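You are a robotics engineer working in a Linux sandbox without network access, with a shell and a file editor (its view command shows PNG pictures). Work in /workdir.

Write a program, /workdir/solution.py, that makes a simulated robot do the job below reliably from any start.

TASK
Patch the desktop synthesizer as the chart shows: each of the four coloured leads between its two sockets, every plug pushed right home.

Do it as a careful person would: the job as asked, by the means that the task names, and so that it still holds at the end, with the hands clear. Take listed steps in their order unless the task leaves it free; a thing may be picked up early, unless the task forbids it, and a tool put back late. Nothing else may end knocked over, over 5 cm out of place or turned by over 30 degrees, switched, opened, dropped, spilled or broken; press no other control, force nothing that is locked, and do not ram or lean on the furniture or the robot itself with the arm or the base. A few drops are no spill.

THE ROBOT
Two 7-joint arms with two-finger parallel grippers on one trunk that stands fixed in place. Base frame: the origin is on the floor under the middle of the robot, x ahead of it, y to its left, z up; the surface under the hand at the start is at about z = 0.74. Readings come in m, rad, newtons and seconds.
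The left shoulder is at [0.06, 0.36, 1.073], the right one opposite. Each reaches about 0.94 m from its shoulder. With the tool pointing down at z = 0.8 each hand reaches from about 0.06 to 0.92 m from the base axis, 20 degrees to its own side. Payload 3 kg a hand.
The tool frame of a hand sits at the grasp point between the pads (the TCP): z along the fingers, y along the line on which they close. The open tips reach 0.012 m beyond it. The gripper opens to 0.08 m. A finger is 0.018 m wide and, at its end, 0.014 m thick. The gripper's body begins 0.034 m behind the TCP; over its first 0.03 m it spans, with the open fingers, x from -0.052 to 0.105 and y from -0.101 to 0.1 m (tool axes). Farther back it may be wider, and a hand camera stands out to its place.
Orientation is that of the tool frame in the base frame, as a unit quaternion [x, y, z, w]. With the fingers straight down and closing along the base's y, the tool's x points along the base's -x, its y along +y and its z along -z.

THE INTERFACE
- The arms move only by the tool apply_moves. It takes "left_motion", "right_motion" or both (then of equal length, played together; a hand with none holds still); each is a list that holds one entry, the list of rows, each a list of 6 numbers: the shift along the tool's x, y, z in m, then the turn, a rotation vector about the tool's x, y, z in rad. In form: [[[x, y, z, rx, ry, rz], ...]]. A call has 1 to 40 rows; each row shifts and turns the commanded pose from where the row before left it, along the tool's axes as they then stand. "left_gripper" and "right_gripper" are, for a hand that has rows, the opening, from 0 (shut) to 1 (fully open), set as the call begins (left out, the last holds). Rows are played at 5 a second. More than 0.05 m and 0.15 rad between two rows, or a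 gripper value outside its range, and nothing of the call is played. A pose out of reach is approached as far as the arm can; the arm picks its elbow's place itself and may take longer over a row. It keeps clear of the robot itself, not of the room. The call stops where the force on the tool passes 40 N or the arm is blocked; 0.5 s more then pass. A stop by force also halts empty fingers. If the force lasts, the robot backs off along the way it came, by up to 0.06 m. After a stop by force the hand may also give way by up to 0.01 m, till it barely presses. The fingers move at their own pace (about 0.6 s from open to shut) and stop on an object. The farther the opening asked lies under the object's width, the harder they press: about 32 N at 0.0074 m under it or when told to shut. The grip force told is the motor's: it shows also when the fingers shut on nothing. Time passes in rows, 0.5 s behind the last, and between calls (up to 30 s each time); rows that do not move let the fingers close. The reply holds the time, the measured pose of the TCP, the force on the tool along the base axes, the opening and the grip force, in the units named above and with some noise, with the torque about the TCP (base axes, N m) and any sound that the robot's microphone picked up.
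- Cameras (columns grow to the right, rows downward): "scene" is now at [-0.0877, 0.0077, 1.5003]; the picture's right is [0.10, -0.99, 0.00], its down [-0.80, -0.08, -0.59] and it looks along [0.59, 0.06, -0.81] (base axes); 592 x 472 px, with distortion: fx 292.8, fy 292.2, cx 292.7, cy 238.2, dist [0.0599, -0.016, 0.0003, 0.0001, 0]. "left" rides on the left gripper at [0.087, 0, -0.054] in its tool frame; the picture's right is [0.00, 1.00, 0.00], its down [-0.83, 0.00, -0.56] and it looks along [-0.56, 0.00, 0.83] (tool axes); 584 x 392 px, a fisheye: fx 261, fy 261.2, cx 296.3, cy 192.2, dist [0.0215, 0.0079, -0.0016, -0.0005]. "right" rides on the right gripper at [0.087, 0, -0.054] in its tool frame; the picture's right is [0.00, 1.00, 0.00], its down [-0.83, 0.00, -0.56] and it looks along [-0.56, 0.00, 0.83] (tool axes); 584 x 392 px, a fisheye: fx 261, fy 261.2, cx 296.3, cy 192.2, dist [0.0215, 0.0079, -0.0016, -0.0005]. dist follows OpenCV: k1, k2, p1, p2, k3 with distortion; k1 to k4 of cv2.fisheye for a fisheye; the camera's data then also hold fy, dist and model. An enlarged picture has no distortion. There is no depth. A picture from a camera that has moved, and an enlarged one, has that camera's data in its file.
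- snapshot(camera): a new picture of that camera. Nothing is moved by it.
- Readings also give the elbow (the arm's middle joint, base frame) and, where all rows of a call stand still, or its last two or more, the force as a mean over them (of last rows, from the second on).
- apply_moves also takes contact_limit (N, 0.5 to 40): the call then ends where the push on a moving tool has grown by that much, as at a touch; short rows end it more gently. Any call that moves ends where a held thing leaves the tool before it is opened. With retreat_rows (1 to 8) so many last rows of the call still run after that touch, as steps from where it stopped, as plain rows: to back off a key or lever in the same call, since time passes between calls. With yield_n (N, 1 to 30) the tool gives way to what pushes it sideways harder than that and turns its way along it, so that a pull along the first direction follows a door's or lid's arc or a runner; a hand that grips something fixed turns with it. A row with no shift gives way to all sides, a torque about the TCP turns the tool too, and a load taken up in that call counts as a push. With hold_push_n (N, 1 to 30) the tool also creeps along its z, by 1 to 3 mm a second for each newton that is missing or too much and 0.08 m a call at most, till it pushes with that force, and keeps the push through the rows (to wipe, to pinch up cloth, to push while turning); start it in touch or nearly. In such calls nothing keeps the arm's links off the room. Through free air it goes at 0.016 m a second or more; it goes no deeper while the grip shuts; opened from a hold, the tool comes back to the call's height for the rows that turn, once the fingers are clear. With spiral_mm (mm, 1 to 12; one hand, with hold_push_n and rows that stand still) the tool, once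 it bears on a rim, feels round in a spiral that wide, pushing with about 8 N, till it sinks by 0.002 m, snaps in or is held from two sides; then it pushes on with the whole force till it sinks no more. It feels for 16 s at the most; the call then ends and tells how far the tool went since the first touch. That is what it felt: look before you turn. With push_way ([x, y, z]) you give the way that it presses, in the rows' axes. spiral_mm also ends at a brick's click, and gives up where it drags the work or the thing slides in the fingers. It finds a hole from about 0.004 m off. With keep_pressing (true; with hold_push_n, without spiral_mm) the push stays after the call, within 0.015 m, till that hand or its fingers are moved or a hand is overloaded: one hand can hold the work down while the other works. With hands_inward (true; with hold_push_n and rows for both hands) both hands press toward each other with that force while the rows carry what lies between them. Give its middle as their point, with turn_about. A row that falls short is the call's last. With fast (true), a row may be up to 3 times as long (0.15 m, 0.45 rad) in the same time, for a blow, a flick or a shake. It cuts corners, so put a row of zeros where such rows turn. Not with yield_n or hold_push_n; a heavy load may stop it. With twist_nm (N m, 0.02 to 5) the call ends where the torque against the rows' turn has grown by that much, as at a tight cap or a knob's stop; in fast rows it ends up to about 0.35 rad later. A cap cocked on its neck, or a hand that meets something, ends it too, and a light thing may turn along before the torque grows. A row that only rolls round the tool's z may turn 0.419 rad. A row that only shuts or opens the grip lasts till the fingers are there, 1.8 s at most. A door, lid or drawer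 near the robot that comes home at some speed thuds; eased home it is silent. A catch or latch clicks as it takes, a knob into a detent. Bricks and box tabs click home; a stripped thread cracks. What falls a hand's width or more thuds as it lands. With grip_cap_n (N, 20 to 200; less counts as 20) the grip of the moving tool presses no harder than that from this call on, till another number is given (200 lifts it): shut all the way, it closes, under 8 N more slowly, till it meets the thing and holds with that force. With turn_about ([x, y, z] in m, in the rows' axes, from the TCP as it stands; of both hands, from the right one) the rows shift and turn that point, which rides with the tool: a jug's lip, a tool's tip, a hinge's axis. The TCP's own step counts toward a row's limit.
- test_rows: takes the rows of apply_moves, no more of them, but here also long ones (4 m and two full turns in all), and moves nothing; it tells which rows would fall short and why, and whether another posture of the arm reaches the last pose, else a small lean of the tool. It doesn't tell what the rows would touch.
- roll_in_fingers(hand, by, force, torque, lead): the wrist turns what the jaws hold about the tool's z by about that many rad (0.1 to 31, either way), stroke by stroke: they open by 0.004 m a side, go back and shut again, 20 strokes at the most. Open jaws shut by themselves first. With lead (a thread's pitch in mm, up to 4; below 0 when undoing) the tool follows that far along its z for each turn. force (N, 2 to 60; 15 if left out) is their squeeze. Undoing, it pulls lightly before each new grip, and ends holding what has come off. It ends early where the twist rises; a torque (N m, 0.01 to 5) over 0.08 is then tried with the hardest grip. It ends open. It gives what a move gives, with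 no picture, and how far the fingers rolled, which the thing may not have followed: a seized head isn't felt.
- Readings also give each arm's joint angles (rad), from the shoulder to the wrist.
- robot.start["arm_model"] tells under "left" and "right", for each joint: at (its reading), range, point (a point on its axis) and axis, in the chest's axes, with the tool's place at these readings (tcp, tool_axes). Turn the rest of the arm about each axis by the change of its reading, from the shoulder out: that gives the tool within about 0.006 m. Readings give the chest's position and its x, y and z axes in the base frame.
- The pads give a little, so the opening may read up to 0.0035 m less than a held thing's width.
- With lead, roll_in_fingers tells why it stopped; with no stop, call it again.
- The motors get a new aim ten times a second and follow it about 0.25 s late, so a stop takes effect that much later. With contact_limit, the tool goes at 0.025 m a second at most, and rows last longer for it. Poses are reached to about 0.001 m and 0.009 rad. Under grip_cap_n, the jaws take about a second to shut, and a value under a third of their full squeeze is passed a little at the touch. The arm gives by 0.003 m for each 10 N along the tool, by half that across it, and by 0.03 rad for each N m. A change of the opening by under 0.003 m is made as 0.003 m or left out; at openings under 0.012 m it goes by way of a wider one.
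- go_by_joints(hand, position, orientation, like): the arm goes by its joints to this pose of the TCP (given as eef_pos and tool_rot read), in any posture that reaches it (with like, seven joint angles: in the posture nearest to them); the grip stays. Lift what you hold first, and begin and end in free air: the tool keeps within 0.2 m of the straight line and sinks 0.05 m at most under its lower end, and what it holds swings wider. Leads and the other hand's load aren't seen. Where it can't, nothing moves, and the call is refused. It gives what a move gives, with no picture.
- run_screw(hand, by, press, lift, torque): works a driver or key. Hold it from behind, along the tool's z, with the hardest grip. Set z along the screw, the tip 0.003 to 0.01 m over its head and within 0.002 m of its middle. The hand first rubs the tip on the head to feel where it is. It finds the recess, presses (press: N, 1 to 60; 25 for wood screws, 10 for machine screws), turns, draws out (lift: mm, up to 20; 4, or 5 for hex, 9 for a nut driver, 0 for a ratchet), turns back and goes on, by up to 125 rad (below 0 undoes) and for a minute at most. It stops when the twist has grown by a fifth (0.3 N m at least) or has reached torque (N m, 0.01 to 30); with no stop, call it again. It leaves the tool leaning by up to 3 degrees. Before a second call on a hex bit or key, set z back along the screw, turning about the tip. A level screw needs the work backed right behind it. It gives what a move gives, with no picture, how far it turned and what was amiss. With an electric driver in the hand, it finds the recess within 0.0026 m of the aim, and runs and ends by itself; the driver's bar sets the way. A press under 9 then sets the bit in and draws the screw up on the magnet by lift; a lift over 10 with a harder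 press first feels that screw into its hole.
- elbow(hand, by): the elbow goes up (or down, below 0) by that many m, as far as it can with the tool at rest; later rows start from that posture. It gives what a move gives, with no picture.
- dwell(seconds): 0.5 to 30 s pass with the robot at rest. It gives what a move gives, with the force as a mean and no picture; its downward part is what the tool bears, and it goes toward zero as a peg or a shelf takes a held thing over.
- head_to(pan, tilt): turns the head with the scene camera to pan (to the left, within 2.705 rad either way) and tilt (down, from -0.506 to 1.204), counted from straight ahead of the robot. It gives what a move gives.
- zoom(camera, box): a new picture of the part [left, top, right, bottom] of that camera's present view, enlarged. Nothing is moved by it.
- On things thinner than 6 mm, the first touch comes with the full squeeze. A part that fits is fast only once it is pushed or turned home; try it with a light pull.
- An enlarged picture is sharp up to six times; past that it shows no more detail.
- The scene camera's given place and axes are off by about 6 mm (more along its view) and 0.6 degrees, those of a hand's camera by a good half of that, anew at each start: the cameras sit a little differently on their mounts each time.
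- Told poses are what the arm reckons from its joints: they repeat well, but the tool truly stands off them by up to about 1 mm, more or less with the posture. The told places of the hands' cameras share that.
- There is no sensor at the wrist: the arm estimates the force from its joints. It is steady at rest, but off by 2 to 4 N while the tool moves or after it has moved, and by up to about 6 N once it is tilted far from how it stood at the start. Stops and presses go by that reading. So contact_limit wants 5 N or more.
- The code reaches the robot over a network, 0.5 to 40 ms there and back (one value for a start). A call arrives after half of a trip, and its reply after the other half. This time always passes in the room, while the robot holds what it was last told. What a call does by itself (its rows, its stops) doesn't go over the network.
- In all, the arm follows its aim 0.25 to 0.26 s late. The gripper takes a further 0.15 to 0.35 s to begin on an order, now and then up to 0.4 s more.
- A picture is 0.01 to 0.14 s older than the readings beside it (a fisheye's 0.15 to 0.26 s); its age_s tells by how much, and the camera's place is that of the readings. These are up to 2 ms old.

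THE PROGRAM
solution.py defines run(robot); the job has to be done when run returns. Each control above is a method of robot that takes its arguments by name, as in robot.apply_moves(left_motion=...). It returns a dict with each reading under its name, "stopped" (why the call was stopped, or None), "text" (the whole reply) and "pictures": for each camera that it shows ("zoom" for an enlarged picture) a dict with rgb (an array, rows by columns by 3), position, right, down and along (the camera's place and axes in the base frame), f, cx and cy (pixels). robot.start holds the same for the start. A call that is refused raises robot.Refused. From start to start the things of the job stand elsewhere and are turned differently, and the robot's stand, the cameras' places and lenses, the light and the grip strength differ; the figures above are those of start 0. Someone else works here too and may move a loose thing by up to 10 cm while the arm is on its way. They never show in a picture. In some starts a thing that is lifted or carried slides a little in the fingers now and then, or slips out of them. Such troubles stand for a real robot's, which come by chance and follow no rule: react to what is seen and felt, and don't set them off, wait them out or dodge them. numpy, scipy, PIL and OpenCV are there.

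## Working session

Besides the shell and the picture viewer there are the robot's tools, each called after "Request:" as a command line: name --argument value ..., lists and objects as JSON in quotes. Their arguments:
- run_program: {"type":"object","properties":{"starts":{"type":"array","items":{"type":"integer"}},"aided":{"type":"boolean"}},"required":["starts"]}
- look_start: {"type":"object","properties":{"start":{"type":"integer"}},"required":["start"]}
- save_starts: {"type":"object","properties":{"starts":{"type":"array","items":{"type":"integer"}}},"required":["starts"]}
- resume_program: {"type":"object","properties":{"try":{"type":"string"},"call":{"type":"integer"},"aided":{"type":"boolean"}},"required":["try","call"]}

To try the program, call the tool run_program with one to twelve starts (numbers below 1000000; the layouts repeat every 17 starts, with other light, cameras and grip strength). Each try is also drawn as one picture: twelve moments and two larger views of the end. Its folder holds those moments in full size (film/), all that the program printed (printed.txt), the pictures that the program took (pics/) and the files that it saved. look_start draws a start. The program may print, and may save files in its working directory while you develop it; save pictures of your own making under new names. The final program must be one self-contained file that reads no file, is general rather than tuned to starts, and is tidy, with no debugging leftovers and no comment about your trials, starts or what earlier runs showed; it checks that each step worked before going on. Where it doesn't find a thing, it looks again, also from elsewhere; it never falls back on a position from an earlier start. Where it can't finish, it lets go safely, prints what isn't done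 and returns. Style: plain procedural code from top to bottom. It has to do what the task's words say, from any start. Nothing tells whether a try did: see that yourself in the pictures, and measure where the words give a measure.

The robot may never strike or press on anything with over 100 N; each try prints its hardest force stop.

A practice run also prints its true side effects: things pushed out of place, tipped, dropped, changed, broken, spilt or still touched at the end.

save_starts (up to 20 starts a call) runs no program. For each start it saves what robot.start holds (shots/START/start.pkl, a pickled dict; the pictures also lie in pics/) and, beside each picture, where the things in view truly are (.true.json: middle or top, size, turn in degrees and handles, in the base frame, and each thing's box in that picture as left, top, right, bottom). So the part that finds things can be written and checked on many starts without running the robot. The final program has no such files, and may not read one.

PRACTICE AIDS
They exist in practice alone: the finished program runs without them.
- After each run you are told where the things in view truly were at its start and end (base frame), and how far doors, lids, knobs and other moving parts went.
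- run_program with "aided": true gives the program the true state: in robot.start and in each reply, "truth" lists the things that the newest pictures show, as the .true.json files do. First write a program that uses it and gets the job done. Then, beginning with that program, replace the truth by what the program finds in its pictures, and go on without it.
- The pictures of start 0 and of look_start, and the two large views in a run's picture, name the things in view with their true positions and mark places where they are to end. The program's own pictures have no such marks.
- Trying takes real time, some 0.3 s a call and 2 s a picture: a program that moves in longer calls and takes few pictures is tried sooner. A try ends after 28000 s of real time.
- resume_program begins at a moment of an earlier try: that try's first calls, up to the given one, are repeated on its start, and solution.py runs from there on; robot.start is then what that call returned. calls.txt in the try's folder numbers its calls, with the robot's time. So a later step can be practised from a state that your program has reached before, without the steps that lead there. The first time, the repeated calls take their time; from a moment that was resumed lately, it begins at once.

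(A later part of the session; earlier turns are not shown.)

Request:
run_program --starts '[0,1,2,3]' --aided true

```text
start 0: the program crashed; ended at 12 s after 19 calls; force stops 0; side effects: none; picture: runs/013_start0/film.png
truly, at the start (base frame, m): red angled lead middle [0.734, 0.341, 0.766]; red angled plug middle [0.623, 0.365, 0.779], turned -90.0 degrees; red angled plug middle [0.624, 0.317, 0.779], turned -90.0 degrees; blue angled lead middle [0.734, 0.438, 0.766]; blue angled plug middle [0.623, 0.461, 0.779], turned -90.0 degrees; blue angled plug middle [0.623, 0.413, 0.779], turned -90.0 degrees; yellow angled lead middle [0.737, -0.157, 0.766]; yellow angled plug middle [0.626, -0.133, 0.779], turned -90.0 degrees; yellow angled plug middle [0.626, -0.181, 0.779], turned -90.0 degrees; green angled lead middle [0.738, -0.253, 0.766]; green angled plug middle [0.627, -0.229, 0.779], turned -90.0 degrees; green angled plug middle [0.627, -0.277, 0.779], turned -90.0 degrees; desktop synthesizer middle [0.723, 0.092, 0.782], turned -90.0 degrees; patching board middle [0.713, 0.092, 0.762], turned -90.0 degrees
truly, at the end (base frame, m): red angled lead middle [0.734, 0.341, 0.766]; red angled plug middle [0.623, 0.365, 0.779], turned -90.0 degrees; red angled plug middle [0.624, 0.317, 0.779], turned -90.0 degrees; blue angled lead middle [0.734, 0.438, 0.766]; blue angled plug middle [0.623, 0.461, 0.779], turned -90.0 degrees; blue angled plug middle [0.623, 0.413, 0.779], turned -90.0 degrees; yellow angled lead middle [0.737, -0.157, 0.766]; yellow angled plug middle [0.626, -0.133, 0.779], turned -90.0 degrees; yellow angled plug middle [0.626, -0.181, 0.779], turned -90.0 degrees; green angled lead middle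 [0.738, -0.253, 0.766]; green angled plug middle [0.627, -0.229, 0.779], turned -90.0 degrees; green angled plug middle [0.627, -0.277, 0.779], turned -90.0 degrees
[4] match_panel (0.914138913154602, array([0.7253, 0.0965, 0.0175, 0.    ]))
[7] chart [459. 443. 588. 459. 591. 475. 461. 475.] {'red': [], 'blue': [], 'yellow': [], 'green': []}
[7] chart [115. 427. 453. 447. 455. 475. 102. 474.] {'red': [], 'blue': [], 'yellow': [], 'green': []}
[7] chart [  0.   0. 591.   0. 591. 345.   0. 209.] {'red': [], 'blue': [], 'yellow': [], 'green': []}
[10] chart [  0. 415. 241. 444. 231. 475.   0. 475.] {'red': [], 'blue': [], 'yellow': [], 'green': []}
[16] chart [  0.   0. 591.   0. 591. 239.   0. 209.] {'red': [], 'blue': [], 'yellow': [], 'green': []}
[19] chart [ 31. 338. 569. 370. 591. 475.   0. 475.] {'red': [], 'blue': [], 'yellow': [], 'green': []}
[19] chart [  0.   0. 591.   0. 591. 296.   0. 219.] {'red': [], 'blue': [], 'yellow': [], 'green': []}
[19] real time 15.9168
Traceback (most recent call last):
  File "solution.py", line 497, in run
    _run(_Rec(robot))
    ~~~~^^^^^^^^^^^^^
  File "solution.py", line 451, in run
    note(read_chart())
         ~~~~~~~~~~^^
  File "solution.py", line 371, in read_chart
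    raise Trouble("the chart cannot be read")
<run_path>.Trouble: the chart cannot be read

start 1: the program crashed; ended at 13 s after 19 calls; force stops 0; side effects: none; picture: runs/013_start1/film.png
truly, at the start (base frame, m): red angled lead middle [0.734, 0.372, 0.766]; red angled plug middle [0.624, 0.397, 0.779], turned -90.0 degrees; red angled plug middle [0.623, 0.349, 0.779], turned -90.0 degrees; blue angled lead middle [0.735, 0.468, 0.766]; blue angled plug middle [0.624, 0.493, 0.779], turned -90.0 degrees; blue angled plug middle [0.624, 0.445, 0.779], turned -90.0 degrees; yellow angled lead middle [0.731, -0.126, 0.766]; yellow angled plug middle [0.62, -0.101, 0.779], turned -90.0 degrees; yellow angled plug middle [0.619, -0.149, 0.779], turned -90.0 degrees; green angled lead middle [0.73, -0.222, 0.766]; green angled plug middle [0.619, -0.197, 0.779], turned -90.0 degrees; green angled plug middle [0.619, -0.245, 0.779], turned -90.0 degrees; desktop synthesizer middle [0.72, 0.123, 0.782], turned -90.0 degrees; patching board middle [0.71, 0.123, 0.762], turned -90.0 degrees
truly, at the end (base frame, m): red angled lead middle [0.734, 0.372, 0.766]; red angled plug middle [0.624, 0.397, 0.779], turned -90.0 degrees; red angled plug middle [0.623, 0.349, 0.779], turned -90.0 degrees; blue angled lead middle [0.735, 0.468, 0.766]; blue angled plug middle [0.624, 0.493, 0.779], turned -90.0 degrees; blue angled plug middle [0.624, 0.445, 0.779], turned -90.0 degrees; yellow angled lead middle [0.731, -0.126, 0.766]; yellow angled plug middle [0.62, -0.101, 0.779], turned -90.0 degrees; yellow angled plug middle [0.619, -0.149, 0.779], turned -90.0 degrees; green angled lead middle [0.73, -0.222, 0.766]; green angled plug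 middle [0.619, -0.197, 0.779], turned -90.0 degrees; green angled plug middle [0.619, -0.245, 0.779], turned -90.0 degrees
[4] match_panel (0.9094221591949463, array([0.733, 0.129, 0.   , 0.   ]))
[7] chart [452. 436. 591. 453. 591. 475. 452. 475.] {'red': [], 'blue': [], 'yellow': [], 'green': []}
[13] chart [319. 423. 569. 431. 583. 475. 321. 475.] {'red': [], 'blue': [], 'yellow': [], 'green': []}
[16] chart [447. 437. 591. 453. 591. 475. 447. 475.] {'red': [], 'blue': [], 'yellow': [], 'green': []}
[19] real time 15.2269
Traceback (most recent call last):
  File "solution.py", line 497, in run
    _run(_Rec(robot))
    ~~~~^^^^^^^^^^^^^
  File "solution.py", line 451, in run
    note(read_chart())
         ~~~~~~~~~~^^
  File "solution.py", line 371, in read_chart
    raise Trouble("the chart cannot be read")
<run_path>.Trouble: the chart cannot be read

start 2: the program crashed; ended at 12 s after 19 calls; force stops 0; side effects: none; picture: runs/013_start2/film.png
truly, at the start (base frame, m): red angled lead middle [0.736, 0.144, 0.766]; red angled plug middle [0.625, 0.169, 0.779], turned -91.0 degrees; red angled plug middle [0.625, 0.121, 0.779], turned -90.0 degrees; blue angled lead middle [0.737, 0.24, 0.766]; blue angled plug middle [0.626, 0.265, 0.779], turned -90.0 degrees; blue angled plug middle [0.625, 0.217, 0.779], turned -90.0 degrees; yellow angled lead middle [0.732, -0.354, 0.766]; yellow angled plug middle [0.621, -0.329, 0.779], turned -91.0 degrees; yellow angled plug middle [0.62, -0.377, 0.779], turned -90.0 degrees; green angled lead middle [0.731, -0.45, 0.766]; green angled plug middle [0.62, -0.425, 0.779], turned -91.0 degrees; green angled plug middle [0.62, -0.473, 0.779], turned -90.0 degrees; desktop synthesizer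 middle [0.721, -0.105, 0.782], turned -90.0 degrees; patching board middle [0.711, -0.105, 0.762], turned -90.0 degrees
truly, at the end (base frame, m): red angled lead middle [0.736, 0.144, 0.766]; red angled plug middle [0.625, 0.169, 0.779], turned -91.0 degrees; red angled plug middle [0.625, 0.121, 0.779], turned -90.0 degrees; blue angled lead middle [0.737, 0.24, 0.766]; blue angled plug middle [0.626, 0.265, 0.779], turned -90.0 degrees; blue angled plug middle [0.625, 0.217, 0.779], turned -90.0 degrees; yellow angled lead middle [0.732, -0.354, 0.766]; yellow angled plug middle [0.621, -0.329, 0.779], turned -91.0 degrees; yellow angled plug middle [0.62, -0.377, 0.779], turned -90.0 degrees; green angled lead middle [0.731, -0.45, 0.766]; green angled plug middle [0.62, -0.425, 0.779], turned -91.0 degrees; green angled plug middle [0.62, -0.473, 0.779], turned -90.0 degrees; order slip middle [0.82, 0.63, 0.88], its own corners [[0.715, 0.704, 0.88], [0.715, 0.556, 0.88], [0.925, 0.556, 0.88], [0.925, 0.704, 0.88]], 99% lying open
[4] match_panel (0.8406165838241577, array([ 0.7355, -0.1003, -0.0349,  0.    ]))
[7] chart [  0.   0. 591.   0. 591. 300.   0. 231.] {'red': [], 'blue': [], 'yellow': [], 'green': []}
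[13] chart [350. 440. 591. 414. 591. 475. 363. 475.] {'red': [], 'blue': [], 'yellow': [], 'green': []}
[16] chart [497. 441. 591. 442. 591. 475. 508. 475.] {'red': [], 'blue': [], 'yellow': [], 'green': []}
[16] chart [  0.   0. 591.   0. 591. 207.   0. 230.] {'red': [], 'blue': [], 'yellow': [], 'green': []}
[19] chart [  0.  16. 591.   0. 591. 262.   0. 220.] {'red': [], 'blue': [], 'yellow': [], 'green': []}
[19] real time 15.4831
Traceback (most recent call last):
  File "solution.py", line 497, in run
    _run(_Rec(robot))
    ~~~~^^^^^^^^^^^^^
  File "solution.py", line 451, in run
    note(read_chart())
         ~~~~~~~~~~^^
  File "solution.py", line 371, in read_chart
    raise Trouble("the chart cannot be read")
<run_path>.Trouble: the chart cannot be read

start 3: the program crashed; ended at 12 s after 19 calls; force stops 0; side effects: none; picture: runs/013_start3/film.png
truly, at the start (base frame, m): red angled lead middle [0.743, 0.313, 0.766]; red angled plug middle [0.632, 0.338, 0.779], turned -90.0 degrees; red angled plug middle [0.632, 0.29, 0.779], turned -90.0 degrees; blue angled lead middle [0.744, 0.41, 0.766]; blue angled plug middle [0.633, 0.434, 0.779], turned -90.0 degrees; blue angled plug middle [0.632, 0.386, 0.779], turned -90.0 degrees; yellow angled lead middle [0.741, -0.185, 0.766]; yellow angled plug middle [0.63, -0.16, 0.779], turned -90.0 degrees; yellow angled plug middle [0.63, -0.208, 0.779], turned -90.0 degrees; green angled lead middle [0.741, -0.281, 0.766]; green angled plug middle [0.63, -0.256, 0.779], turned -90.0 degrees; green angled plug middle [0.63, -0.304, 0.779], turned -90.0 degrees; desktop synthesizer middle [0.73, 0.065, 0.782], turned -90.0 degrees; patching board middle [0.72, 0.065, 0.762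], turned -90.0 degrees
truly, at the end (base frame, m): red angled lead middle [0.743, 0.313, 0.766]; red angled plug middle [0.632, 0.338, 0.779], turned -90.0 degrees; red angled plug middle [0.632, 0.29, 0.779], turned -90.0 degrees; blue angled lead middle [0.744, 0.41, 0.766]; blue angled plug middle [0.633, 0.434, 0.779], turned -90.0 degrees; blue angled plug middle [0.632, 0.386, 0.779], turned -90.0 degrees; yellow angled lead middle [0.741, -0.185, 0.766]; yellow angled plug middle [0.63, -0.16, 0.779], turned -90.0 degrees; yellow angled plug middle [0.63, -0.208, 0.779], turned -90.0 degrees; green angled lead middle [0.741, -0.281, 0.766]; green angled plug middle [0.63, -0.256, 0.779], turned -90.0 degrees; green angled plug middle [0.63, -0.304, 0.779], turned -90.0 degrees
[4] match_panel (0.9151555299758911, array([0.751, 0.069, 0.   , 0.   ]))
[7] chart [454. 428. 591. 441. 591. 475. 457. 475.] {'red': [], 'blue': [], 'yellow': [], 'green': []}
[7] chart [  0.   0. 591.   0. 591. 339.   0. 216.] {'red': [], 'blue': [], 'yellow': [], 'green': []}
[16] chart [458. 427. 591. 441. 591. 475. 461. 475.] {'red': [], 'blue': [], 'yellow': [], 'green': []}
[16] chart [  0.   0. 591.   0. 591. 336.   0. 216.] {'red': [], 'blue': [], 'yellow': [], 'green': []}
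[19] chart [  0.   0. 591.   0. 591. 294.   0. 220.] {'red': [], 'blue': [], 'yellow': [], 'green': []}
[19] real time 14.8899
Traceback (most recent call last):
  File "solution.py", line 497, in run
    _run(_Rec(robot))
    ~~~~^^^^^^^^^^^^^
  File "solution.py", line 451, in run
    note(read_chart())
         ~~~~~~~~~~^^
  File "solution.py", line 371, in read_chart
    raise Trouble("the chart cannot be read")
<run_path>.Trouble: the chart cannot be read
```

```bash
cd /workdir; ls; ls runs; wc -l src/*; cat build.sh; cat src/10_head.py src/20_move.py
```

```text
__pycache__
ba.py
build.sh
geo.py
lib0.py
m.png
meas.py
mont.py
pics
runs
shots
solution.py
src
start0
tab.py
002_start1
003_start0
004_start0
005_start0
006_start0
007_start0
008_start8
009_start8
010_start8
011_start8
012_start8
013_start0
013_start1
013_start2
013_start3
   91 src/10_head.py
   72 src/20_move.py
  169 src/30_see.py
   41 src/35_chart.py
   72 src/40_plug.py
   17 src/90_run.py
   37 src/dev.py
  499 total
#!/bin/bash
cd /workdir; cat src/[0-9]*.py src/dev.py $1 > solution.py; python3 -m pyflakes solution.py 2>/dev/null; python3 -m py_compile solution.py
"""Patch the desktop synthesizer as its chart shows."""
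from types import SimpleNamespace

import cv2
import numpy as np
from scipy import ndimage
from scipy.optimize import least_squares
from scipy.spatial.transform import Rotation

# The patching board, in its own frame: u away from the player, v to the left, heights from the floor (m).
MAT_Z, RACK_Z, PANEL_Z = 0.7514, 0.7855, 0.8026
NAMES = ["OSC OUT", "NOISE OUT", "FILTER OUT", "ENV OUT", "LFO OUT",
         "PITCH IN", "FILTER IN", "CUTOFF IN", "AMP IN", "LEVEL IN"]
SOCKETS = np.array([[0.058, 0.124 - 0.055 * k, PANEL_Z] for k in range(5)]
                   + [[-0.012, 0.096 - 0.055 * k, PANEL_Z] for k in range(5)])
KNOBS = np.array([[-0.065, 0.06 * k, PANEL_Z] for k in range(-2, 3)])
HOLES = np.array([[-0.110, side * (0.225 + 0.048 * k), RACK_Z] for side in (1, -1) for k in range(4)])

# A plug, in its own frame: the origin on its top, z down the pin, the side arm and the cord along -x (m).
BODY_R, BODY_L, PLUG_L, PIN_R = 0.008, 0.018, 0.048, 0.0032
ARM_R, ARM_Z, ARM_L, SLEEVE_L = 0.006, 0.008, 0.023, 0.031
CORD_L = 0.385

# Hue (degrees), its tolerance and the least saturation of each lead.
COLOURS = {"red": (0, 12, 0.55), "blue": (219, 22, 0.42), "yellow": (49, 12, 0.62), "green": (128, 28, 0.42)}

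# The robot.
SHOULDER = {"left": np.array([0.06, 0.36]), "right": np.array([0.06, -0.36])}
OTHER = {"left": "right", "right": "left"}
SIDE = {"left": 1, "right": -1}
DOWN = np.diag([-1.0, 1.0, -1.0])
UP = np.array([0.0, 0.0, 1.0])
FULL_GAP = 0.08
CAMERA_PLACE = np.array([0.087, 0.0, -0.054])
CAMERA_AXES = np.array([[0.0, -0.826, -0.563], [1.0, 0.0, 0.0], [0.0, -0.563, 0.826]])

bot = SimpleNamespace(robot=None, now=None, lens={}, mount={}, board=None)


class Trouble(Exception):
    """A step did not work."""


# ---------------------------------------------------------------- geometry

def turn(vector):
    return Rotation.from_rotvec(vector).as_matrix()


def turn_vector(rot):
    return Rotation.from_matrix(rot).as_rotvec()


def unit(vector):
    return vector / (np.linalg.norm(vector, axis=-1, keepdims=True) + 1e-12)


def wrap(angle):
    return (angle + np.pi) % (2 * np.pi) - np.pi


def pointing(yaw, lean=0.0):
    """The fingers down, the hand's camera looking along yaw, the finger tips leaning that way."""
    return turn([0, 0, yaw]) @ turn([0, -lean, 0]) @ DOWN


def heading(rot):
    """The yaw of a tool or plug frame, as pointing() takes it."""
    return np.arctan2(-rot[0, 1], rot[1, 1])


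def on_board(points, board=None):
    """Board frame to base frame. A board's place is x, y, yaw and a small rise."""
    x, y, yaw, rise = bot.board if board is None else board
    return np.asarray(points) @ turn([0, 0, yaw]).T + [x, y, rise]


def to_board(points):
    x, y, yaw, rise = bot.board
    return (np.asarray(points) - [x, y, rise]) @ turn([0, 0, yaw])


def reach(hand, point):
    return np.linalg.norm(np.asarray(point)[..., :2] - SHOULDER[hand], axis=-1)


def bearing(hand, point):
    way = np.asarray(point)[:2] - SHOULDER[hand]
    return np.arctan2(way[1], way[0])


# ---------------------------------------------------------------- moving

def tool(hand):
    """The measured place and axes of a hand's tool."""
    return np.array(bot.now[hand + "_eef_pos"]), Rotation.from_quat(bot.now[hand + "_tool_rot"]).as_matrix()


def gap(hand):
    return bot.now[hand + "_finger_gap"]


def play(hand, rows, opening=None, **options):
    """Play rows with one hand; tells whether they all ran."""
    if opening is not None:
        options[hand + "_gripper"] = float(opening / FULL_GAP)
    for first in range(0, len(rows), 40):
        options[hand + "_motion"] = [np.asarray(rows[first:first + 40], float).tolist()]
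        bot.now = bot.robot.apply_moves(**options)
        if bot.now["stopped"]:
            return False
    return True


def rows_through(hand, poses, step):
    """Rows that lead from where the tool is through the poses in straight lines."""
    place, rot = tool(hand)
    rows = []
    for goal, goal_rot in poses:
        twist = turn_vector(rot.T @ goal_rot)
        count = int(max(1, np.ceil(np.linalg.norm(goal - place) / step), np.ceil(np.linalg.norm(twist) / 0.12)))
        for k in range(count):
            rows.append(np.r_[(rot @ turn(twist * k / count)).T @ (goal - place), twist] / count)
        place, rot = goal, goal_rot
    return rows


def travel(hand, poses, step=0.035, opening=None, within=0.003, **options):
    """Go through the poses and end near the last; tells whether the tool got there."""
    goal, goal_rot = poses[-1]
    for _ in range(3):
        if not play(hand, rows_through(hand, poses, step), opening, **options):
            return False
        place, rot = tool(hand)
        off, askew = np.linalg.norm(goal - place), np.linalg.norm(turn_vector(rot.T @ goal_rot))
        if off < within and askew < max(0.015, 8 * within):
            break
        poses = poses[-1:]
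    return off < max(within, 0.003) and askew < 0.04


def go(hand, place, rot, **options):
    return travel(hand, [(np.asarray(place, float), rot)], **options)


def shift(hand, way, **options):
    place, rot = tool(hand)
    return go(hand, place + way, rot, **options)


def fingers(hand, opening):
    play(hand, np.zeros((4, 6)), opening)


def rest(hand):
    """Up and out to the hand's own side, clear of the board and of the head's view."""
    place, rot = tool(hand)
    lifted = np.array([place[0], place[1], max(place[2], 0.93)])
    aside = np.array([0.50, 0.45 * SIDE[hand], 1.05])
    if np.linalg.norm(place - aside) > 0.01:
        travel(hand, [(lifted, rot), (aside, DOWN)], within=0.01)
```

```bash
cd /workdir; cat src/30_see.py src/35_chart.py
```

```text
# ---------------------------------------------------------------- cameras

def remount(view, mount):
    """The view with its camera shifted and turned on its mount."""
    axes = np.column_stack([view["right"], view["down"], view["along"]])
    return dict(view, eye=view["position"] + axes @ mount[:3], axes=axes @ turn(mount[3:]))


def snapshot(camera):
    view = bot.robot.snapshot(camera=camera)["pictures"][camera]
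    bot.lens[camera] = view
    return remount(view, bot.mount[camera])


def project(view, points):
    """Base frame to pixels."""
    x, y, z = np.moveaxis((np.asarray(points) - view["eye"]) @ view["axes"], -1, 0)
    if view.get("model") == "fisheye":
        off_axis = np.hypot(x, y) + 1e-12
        angle = np.arctan2(off_axis, z)
        scale = angle * np.polyval(np.r_[view["dist"][3::-1], 1], angle ** 2) / off_axis
    else:
        scale = 1 / np.maximum(z, 1e-3)
        if view.get("model") == "radial":
            spread = np.minimum((x * x + y * y) * scale ** 2, 3.0)
            scale = scale * (1 + view["dist"][0] * spread + view["dist"][1] * spread ** 2)
    return np.stack([view["cx"] + view["f"] * x * scale, view["cy"] + view.get("fy", view["f"]) * y * scale], -1)


def close_up(camera, point, radius):
    """An enlarged picture of what lies within radius of the point."""
    view = bot.lens[camera]
    if camera != "scene":
        place, rot = tool(camera)
        view = dict(view, eye=place + rot @ CAMERA_PLACE, axes=rot @ CAMERA_AXES)
    else:
        view = remount(view, bot.mount[camera])
    size = np.array(view["rgb"].shape[1::-1])
    half = np.clip(view["f"] * radius / np.linalg.norm(point - view["eye"]), 45, size[1] / 2 - 1)
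    middle = np.clip(project(view, point), half, size - half - 1)
    box = [int(edge) for edge in np.r_[middle - half, middle + half]]
    return remount(bot.robot.zoom(camera=camera, box=box)["pictures"]["zoom"], bot.mount[camera])


def sample(image, pixels):
    pixels = np.asarray(pixels, np.float32)
    return cv2.remap(image, pixels[..., 0], pixels[..., 1], cv2.INTER_LINEAR)


def grey(view):
    return view["rgb"].astype(np.float32).mean(axis=2)


def level_grid(middle, half_u, half_v, pitch, yaw=0.0):
    """Points of a level plane, rows along u and columns along v."""
    count_u, count_v = round(half_u / pitch), round(half_v / pitch)
    u, v = np.mgrid[-count_u:count_u + 1, -count_v:count_v + 1] * pitch
    return np.stack([u, v, 0 * u], -1) @ turn([0, 0, yaw]).T + middle


def tint(rgb, colour):
    """How surely each pixel has a lead's colour, from 0 to 1."""
    hue, saturation, value = np.moveaxis(cv2.cvtColor(rgb.astype(np.float32), cv2.COLOR_RGB2HSV), -1, 0)
    middle, tolerance, least = COLOURS[colour]
    off = np.abs((hue - middle + 180) % 360 - 180)
    return (np.clip((tolerance - off) / 6 + 0.5, 0, 1) * np.clip((saturation - least) / 0.2 + 0.5, 0, 1)
            * np.clip((value - 12) / 16, 0, 1)).astype(np.float32)


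# ---------------------------------------------------------------- finding the board

def panel_pattern(pitch):
    """The synthesizer from above: a pale panel with a dark stripe and dark knobs."""
    u, v, _ = np.moveaxis(level_grid(np.zeros(3), 0.114, 0.18, pitch), -1, 0)
    pattern = np.where((abs(u) < 0.1) & (abs(v) < 0.16), 1.0, 0.3)
    pattern[(u > 0.028) & (u < 0.095) & (abs(v) < 0.155)] = 0.15
    for knob in KNOBS:
        pattern[np.hypot(u - knob[0], v - knob[1]) < 0.011] = 0.2
    return cv2.GaussianBlur(pattern.astype(np.float32), (0, 0), 1.0)


def match_panel(view):
    """The board's rough place from one wide view, or None."""
    pitch, best = 0.003, (0.6, None)
    pattern, image = panel_pattern(pitch), grey(view)
    for yaw in np.radians(np.arange(-40, 40.1, 1.0)):
        grid = level_grid([0.7, 0.0, PANEL_Z], 0.42, 0.6, pitch, yaw)
        scores = cv2.matchTemplate(sample(image, project(view, grid)), pattern, cv2.TM_CCOEFF_NORMED)
        _, score, _, (column, row) = cv2.minMaxLoc(scores)
        if score > best[0]:
            x, y, _ = grid[row + pattern.shape[0] // 2, column + pattern.shape[1] // 2]
            best = (score, np.array([x, y, yaw, 0.0]))
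    note("match_panel", best)
    return best[1]


def find_ring(view, socket, near, slack):
    """Where an empty socket's grey ring lies within slack of a point, or None."""
    pitch = 0.00025
    radius = np.linalg.norm(level_grid(np.zeros(3), 0.0115, 0.0115, pitch), axis=-1)
    pattern = np.select([radius < 0.0036, radius < 0.0088], [0.1, 0.55], 0.15 if socket < 5 else 0.85)
    pattern = cv2.GaussianBlur(pattern.astype(np.float32), (0, 0), 1.5)
    grid = level_grid(near, 0.0115 + slack, 0.0115 + slack, pitch)
    scores = cv2.matchTemplate(sample(grey(view), project(view, grid)), pattern, cv2.TM_CCOEFF_NORMED)
    _, score, _, (column, row) = cv2.minMaxLoc(scores)
    if score < 0.85 or not (0 < row < len(scores) - 1 and 0 < column < len(scores) - 1):
        return None
    before, after = scores[[row - 1, row], [column, column - 1]], scores[[row + 1, row], [column, column + 1]]
    fine = 0.5 * (before - after) / (before + after - 2 * score - 1e-9)
    return grid[row + len(pattern) // 2, column + len(pattern) // 2] + np.r_[fine * pitch, 0]


def sight_sockets(view, slack):
    """The empty sockets that show in a view: their numbers and their pixels."""
    rings = {k: find_ring(view, k, point, slack) for k, point in enumerate(on_board(SOCKETS))}
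    seen = [k for k, ring in rings.items() if ring is not None]
    return seen, np.array([project(view, rings[k]) for k in seen]).reshape(-1, 2)


def fit_board(sightings, hand=None):
    """Fit the board's place to sighted sockets and, if a hand is named, its camera's mount too."""
    def misses(x):
        board = np.r_[x[:3], x[3] if hand else bot.board[3]]
        out = [(project(remount(view, x[4:]) if hand else view, on_board(SOCKETS[seen], board)) - pixels).ravel()
               / view["f"] / 0.0006 for view, seen, pixels in sightings]
        return np.concatenate(out + [x[3:] / [0.002, 0.004, 0.004, 0.004, 0.007, 0.007, 0.007]])

    start = np.r_[bot.board[:3], np.zeros(7)]
    fit = least_squares(misses, start, loss="soft_l1", x_scale=0.001)
    note("fit_board", hand, [len(s[1]) for s in sightings], fit.x, np.median(abs(fit.fun[:-7])), abs(fit.fun[:-7]).max())
    if np.median(abs(fit.fun[:-7])) > 2.5:
        return False
    bot.board = np.r_[fit.x[:3], fit.x[3] if hand else bot.board[3]]
    if hand:
        bot.mount[hand] = fit.x[4:]
    return True


def find_board():
    """Find the synthesizer with the head's camera, turning the head if it doesn't show."""
    for hand in SIDE:
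        rest(hand)
    for pan, tilt in ((0.0, 0.72), (0.3, 0.65), (-0.3, 0.65), (0.0, 0.9)):
        bot.now = bot.robot.head_to(pan=pan, tilt=tilt)
        board = match_panel(snapshot("scene"))
        if board is not None:
            bot.board = np.r_[board[:3], 0.0 if bot.board is None else bot.board[3]]
            return
    raise Trouble("the synthesizer is nowhere to be seen")


def calibrate(hand):
    """Look at the sockets from several sides, to learn how the hand's camera sits and where the board is."""
    for _ in range(2):
        sightings = []
        for u, v, z, yaw, lean in ((-0.04, 0.06, 0.95, 0.0, 0.0), (-0.05, 0.03, 0.93, 0.9, 0.0),
                                   (-0.05, 0.09, 0.97, 0.0, -0.3), (-0.04, 0.03, 0.93, -1.1, 0.0),
                                   (-0.07, 0.02, 0.90, -0.3, 0.3)):
            place = on_board([u, v * SIDE[hand], z])
            place[:2] -= unit(place[:2] - SHOULDER[hand]) * max(0, reach(hand, place) - 0.75 - 0.2 * min(lean, 0))
            go(hand, place, pointing(bot.board[2] + yaw * SIDE[hand], lean), opening=FULL_GAP, within=0.02)
            view = snapshot(hand)
            sightings.append((view, *sight_sockets(view, 0.02)))
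        if sum(len(seen) >= 4 for _, seen, _ in sightings) >= 4 and fit_board(sightings, hand):
            return
        find_board()
    raise Trouble(f"the {hand} camera does not show the sockets")


# ---------------------------------------------------------------- reading the chart

def dark_bars(view):
    """The corners (from the top left, clockwise) of each wide dark bar on a pale ground."""
    image = cv2.GaussianBlur(grey(view), (0, 0), 1.0)
    dark = (image < 0.5 * np.percentile(image, 90)).astype(np.uint8)
    dark = cv2.morphologyEx(dark, cv2.MORPH_OPEN, np.ones((3, 3)))
    for contour in cv2.findContours(dark, cv2.RETR_LIST, cv2.CHAIN_APPROX_SIMPLE)[0]:
        hull = cv2.convexHull(contour)[:, 0].astype(np.float32)
        corners = hull[[np.argmax(hull @ way) for way in ([-1, -1], [1, -1], [1, 1], [-1, 1])]]
        width, height = np.linalg.norm(corners[1] - corners[0]), np.linalg.norm(corners[3] - corners[0])
        if height > 15 and 2.5 < width / height < 7 and cv2.contourArea(corners) > 0.93 * cv2.contourArea(hull):
            yield corners


def chart_in(view):
    """The two sockets of each colour, from the dots on the chart's drawing of the panel; None if unclear."""
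    dots = np.column_stack([(0.155 - SOCKETS[:, 1]) / 0.31, (0.095 - SOCKETS[:, 0]) / 0.067])
    spot = level_grid(np.zeros(3), 0.003, 0.003, 0.001)[..., :2].reshape(-1, 2) / [0.31, 0.067]
    for corners in dark_bars(view):
        warp = cv2.getPerspectiveTransform(np.float32([[0, 0], [1, 0], [1, 1], [0, 1]]), corners)
        shown = sample(view["rgb"], cv2.perspectiveTransform(dots[:, None] + spot, warp))
        patch = {colour: [int(k) for k in np.flatnonzero(tint(shown, colour).mean(axis=1) > 0.4)] for colour in COLOURS}
        note("chart", corners.ravel(), patch)
        if all(len(pair) == 2 for pair in patch.values()):
            return patch
    return None


def read_chart():
    """Read the chart that stands behind the synthesizer, looking round if it isn't legible at once."""
    for u, v, radius in ((0.3, 0, 0.24), (0.3, 0.15, 0.22), (0.3, -0.15, 0.22), (0.3, 0, 0.15), (0.25, 0, 0.36)):
        point = on_board([u, v, 0.89])
        bot.now = bot.robot.head_to(pan=float(np.arctan2(point[1], point[0])), tilt=0.55)
        snapshot("scene")
        patch = chart_in(close_up("scene", point, radius))
        if patch:
            return patch
    raise Trouble("the chart cannot be read")
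```

```bash
cd /workdir; cat src/40_plug.py src/90_run.py src/dev.py mont.py
```

```text
# ---------------------------------------------------------------- finding a plug

def plug_outline(place, rot, eye):
    """Points on the coloured outline of a plug as seen from the eye, and points just outside them (plug frame)."""
    eye = (eye - place) @ rot
    parts = [(np.zeros(3), np.array([0.0, 0, 1]), BODY_L, BODY_R),
             (np.array([0, 0, ARM_Z]), np.array([-1.0, 0, 0]), ARM_L, ARM_R)]
    points, outwards = [], []
    for (base, axis, length, radius), other in zip(parts, parts[::-1]):
        along = (eye - base) @ axis
        toward = eye - base - along * axis
        grazing = np.arccos(min(radius / np.linalg.norm(toward), 1.0))
        toward, across = unit(toward), np.cross(axis, unit(toward))
        edge, outward = [], []
        for angle in (grazing, -grazing):
            normal = np.cos(angle) * toward + np.sin(angle) * across
            for depth in np.arange(0.0015, length - 0.001, 0.001):
                edge.append(base + depth * axis + radius * normal)
                outward.append(normal)
        for depth, cap, cap_shows in ((0, -axis, along < 0), (length, axis, along > length)):
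            for angle in np.arange(-np.pi, np.pi, 0.001 / radius):
                if (abs(angle) < grazing) != cap_shows:
                    normal = np.cos(angle) * toward + np.sin(angle) * across
                    edge.append(base + depth * axis + radius * normal)
                    outward.append(unit(np.cross(np.cross(axis, normal), edge[-1] - eye)))
                    outward[-1] *= np.sign(outward[-1] @ (normal + cap))
        edge, outward = np.array(edge), np.array(outward)
        sight = (edge + 0.0005 * outward)[:, None] + unit(edge - eye)[:, None] * np.arange(-0.03, 0.03, 0.0005)[:, None]
        depth = (sight - other[0]) @ other[1]
        aside = np.linalg.norm(sight - other[0] - depth[..., None] * other[1], axis=-1)
        free = ~((depth > 0) & (depth < other[2]) & (aside < other[3])).any(axis=1)
        points.append(edge[free])
        outwards.append(outward[free])
    return np.vstack(points), np.vstack(outwards)


def fit_plug(views, colour, place, rot, freedom, slack=0.005):
    """Draw a plug's outline onto the edges of its colour.

    freedom holds how far the plug may be shifted along and turned about its own axes.
    Gives its place, its axes and the share of the outline that lies on an edge.
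    """
    masks = [cv2.GaussianBlur(tint(view["rgb"], colour), (0, 0), 1.0) for view in views]
    posed = lambda x: (place + rot @ x[:3], rot @ turn(x[3:]))
    x, share = np.zeros(6), 0.0
    for span in (slack, slack, slack / 2, 0.002, 0.0015, 0.0012):
        now_place, now_rot = posed(x)
        steps = np.linspace(-span, span, 41)
        matches, count = [], 0
        for view, mask in zip(views, masks):
            points, outward = plug_outline(now_place, now_rot, view["eye"])
            lines = project(view, (points[:, None] + outward[:, None] * steps[:, None]) @ now_rot.T + now_place)
            drops = ndimage.gaussian_filter1d(-np.gradient(sample(mask, lines), axis=1), 1.5, axis=1).clip(0)
            peak = np.argmax(drops * (1 - 0.5 * (steps / span) ** 2), axis=1)
            weights = drops * (abs(np.arange(41) - peak[:, None]) <= 6)
            found = weights.sum(axis=1) > 0.4
            edges = (lines * weights[..., None]).sum(axis=1)[found] / weights.sum(axis=1)[found, None]
            stride = (lines[found, -1] - lines[found, 0]) / (2 * span)
            matches.append((view, points[found], edges, stride / (stride ** 2).sum(axis=1, keepdims=True)))
            count += len(points)

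        def misses(trial):
            trial_place, trial_rot = posed(trial)
            out = [((project(view, points @ trial_rot.T + trial_place) - edges) * scale).sum(axis=1)
                   for view, points, edges, scale in matches]
            return np.concatenate(out + [0.0006 * trial / freedom])

        fit = least_squares(misses, x, loss="cauchy", f_scale=max(span / 5, 0.0003), x_scale=freedom, max_nfev=20)
        x, share = fit.x, (abs(fit.fun[:-6]) < 0.0007).sum() / count
    return (*posed(x), share)


def run(robot):
    bot.robot, bot.now, bot.board = robot, robot.start, None
    bot.lens = dict(robot.start["pictures"])
    bot.mount = {camera: np.zeros(6) for camera in bot.lens}
    find_board()
    note(read_chart())
    for hand in SIDE:
        calibrate(hand)
        for k in ((0, 2) if hand == "left" else (4, 6)):
            top = on_board(HOLES[k]) + BODY_L * UP
            go(hand, top + 0.035 * UP, pointing(0, 0.3 * (k % 4 > 0)), opening=0.034)
            colour = list(COLOURS)[k // 2]
            view = close_up(hand, top - 0.005 * UP, 0.035)
            p, r, share = fit_plug([view], colour, top, DOWN, np.array([0.005, 0.005, 0.0003, 0.001, 0.001, 0.5]))
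            note("plug", colour, p - top, heading(r), share)
            keep("plug", view, colour, p, r)
        rest(hand)


# ---- development only
import pickle as _pickle, time as _time
np.set_printoptions(precision=4, suppress=True, linewidth=200)
_count = [0]
_kept = [0]
def note(*a):
    print(f"[{_count[0]}]", *[round(float(x), 4) if isinstance(x, (float, np.floating)) else x for x in a], flush=True)
def keep(tag, *a):
    _kept[0] += 1
    _pickle.dump((a, _truth[0]), open(f"k{_count[0]:03d}_{tag}.pkl", "wb"))
_truth = [None]
class _Rec:
    def __init__(s, r):
        s.r = r; s.start = r.start; s.Refused = r.Refused; _truth[0] = r.start.get("truth")
    def __getattr__(s, name):
        def call(**k):
            _count[0] += 1
            out = getattr(s.r, name)(**k)
            if out.get("pictures") and "truth" in out: _truth[0] = out["truth"]
            line = name
            if name == "apply_moves":
                h = "left" if "left_motion" in k else "right"
                heard = [l for l in out["text"].split("\n") if l.startswith("heard")]
                line = f"{h} n={len(k[h+'_motion'][0])} {({a: b for a, b in k.items() if 'motion' not in a})} -> t={out['time']} {out[h+'_eef_pos']} F={out[h+'_ft_force']} gap={out[h+'_finger_gap']} q={out[h+'_joint angles']} {heard or ''} {(out['stopped'] or '')[:110]}"
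            open("trace.txt", "a").write(f"{_count[0]} {line}\n")
            _pickle.dump(dict(vars(bot), robot=None, now=None, lens=None), open(f"state.pkl", "wb"))
            return out
        return call
_run = run
def run(robot):
    t = _time.time()
    try:
        _run(_Rec(robot))
    finally:
        note("real time", _time.time() - t)
import sys,cv2,numpy as np
def mont(files,out,cols=3,scale=1.0):
    ims=[cv2.imread(f) if isinstance(f,str) else f for f in files]
    ims=[cv2.resize(i,None,fx=scale,fy=scale,interpolation=cv2.INTER_AREA if scale<1 else cv2.INTER_CUBIC) for i in ims]
    H=max(i.shape[0] for i in ims);W=max(i.shape[1] for i in ims)
    rows=(len(ims)+cols-1)//cols
    M=np.zeros((rows*H,cols*W,3),np.uint8)
    for k,i in enumerate(ims):
        if isinstance(files[k],str): cv2.putText(i,files[k].split('/')[-1][:-4],(4,14),0,0.5,(0,255,255),1)
        M[k//cols*H:k//cols*H+i.shape[0],k%cols*W:k%cols*W+i.shape[1]]=i
    cv2.imwrite(out,M)
if __name__=='__main__':
    mont(sys.argv[3:],'/workdir/m.png',int(sys.argv[1]),float(sys.argv[2]))
```

```bash
cd /workdir; ls runs/013_start0/pics; python3 mont.py 3 0.7 runs/013_start0/pics/007_zoom.png runs/013_start0/pics/016_zoom.png runs/013_start1/pics/007_zoom.png runs/013_start2/pics/016_zoom.png runs/013_start3/pics/007_zoom.png runs/013_start3/pics/016_zoom.png; cat runs/013_start0/pics/007_zoom.json
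```

```text
000_left.json
000_left.png
000_right.json
000_right.png
000_scene.json
000_scene.png
005_scene.json
005_scene.png
007_scene.json
007_scene.png
008_zoom.json
008_zoom.png
010_scene.json
010_scene.png
011_zoom.json
011_zoom.png
013_scene.json
013_scene.png
014_zoom.json
014_zoom.png
016_scene.json
016_scene.png
017_zoom.json
017_zoom.png
019_scene.json
019_scene.png
020_zoom.json
020_zoom.png[ WARN:0@0.012] global loadsave.cpp:275 findDecoder imread_('runs/013_start0/pics/007_zoom.png'): can't open/read file: check file path/integrity
[ WARN:0@0.012] global loadsave.cpp:275 findDecoder imread_('runs/013_start0/pics/016_zoom.png'): can't open/read file: check file path/integrity
[ WARN:0@0.012] global loadsave.cpp:275 findDecoder imread_('runs/013_start1/pics/007_zoom.png'): can't open/read file: check file path/integrity
[ WARN:0@0.012] global loadsave.cpp:275 findDecoder imread_('runs/013_start2/pics/016_zoom.png'): can't open/read file: check file path/integrity
[ WARN:0@0.012] global loadsave.cpp:275 findDecoder imread_('runs/013_start3/pics/007_zoom.png'): can't open/read file: check file path/integrity
[ WARN:0@0.012] global loadsave.cpp:275 findDecoder imread_('runs/013_start3/pics/016_zoom.png'): can't open/read file: check file path/integrity
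Traceback (most recent call last):
  File "/workdir/mont.py", line 13, in <module>
    mont(sys.argv[3:],'/workdir/m.png',int(sys.argv[1]),float(sys.argv[2]))
    ~~~~^^^^^^^^^^^^^^^^^^^^^^^^^^^^^^^^^^^^^^^^^^^^^^^^^^^^^^^^^^^^^^^^^^^
  File "/workdir/mont.py", line 4, in mont
    ims=[cv2.resize(i,None,fx=scale,fy=scale,interpolation=cv2.INTER_AREA if scale<1 else cv2.INTER_CUBIC) for i in ims]
         ~~~~~~~~~~^^^^^^^^^^^^^^^^^^^^^^^^^^^^^^^^^^^^^^^^^^^^^^^^^^^^^^^^^^^^^^^^^^^^^^^^^^^^^^^^^^^^^^^
cv2.error: OpenCV(4.12.0) /io/opencv/modules/imgproc/src/resize.cpp:4208: error: (-215:Assertion failed) !ssize.empty() in function 'resize'

cat: runs/013_start0/pics/007_zoom.json: No such file or directory
```

View /workdir/m.png

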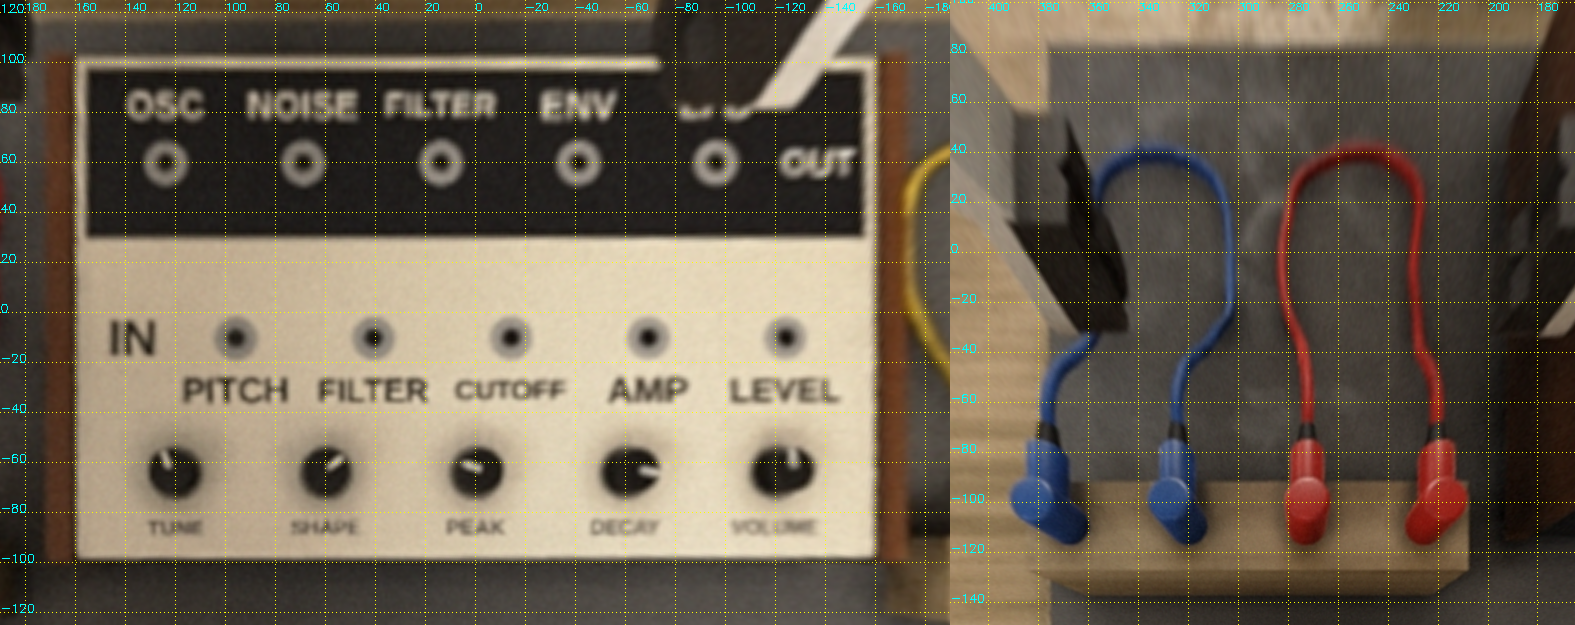

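```bash
cd /workdir; python3 mont.py 3 0.7 runs/013_start0/pics/008_zoom.png runs/013_start0/pics/017_zoom.png runs/013_start1/pics/008_zoom.png runs/013_start2/pics/017_zoom.png runs/013_start3/pics/008_zoom.png runs/013_start3/pics/017_zoom.png; cat runs/013_start0/pics/008_zoom.json
```

```text
{"position": [-0.0696, 0.0095, 1.5344], "right": [0.1007, -0.9949, 0.0], "down": [-0.5186, -0.0525, -0.8534], "along": [0.8491, 0.0859, -0.5212], "f": 1256.6, "cx": 279.7, "cy": 262.3, "age_s": 0.023}
```

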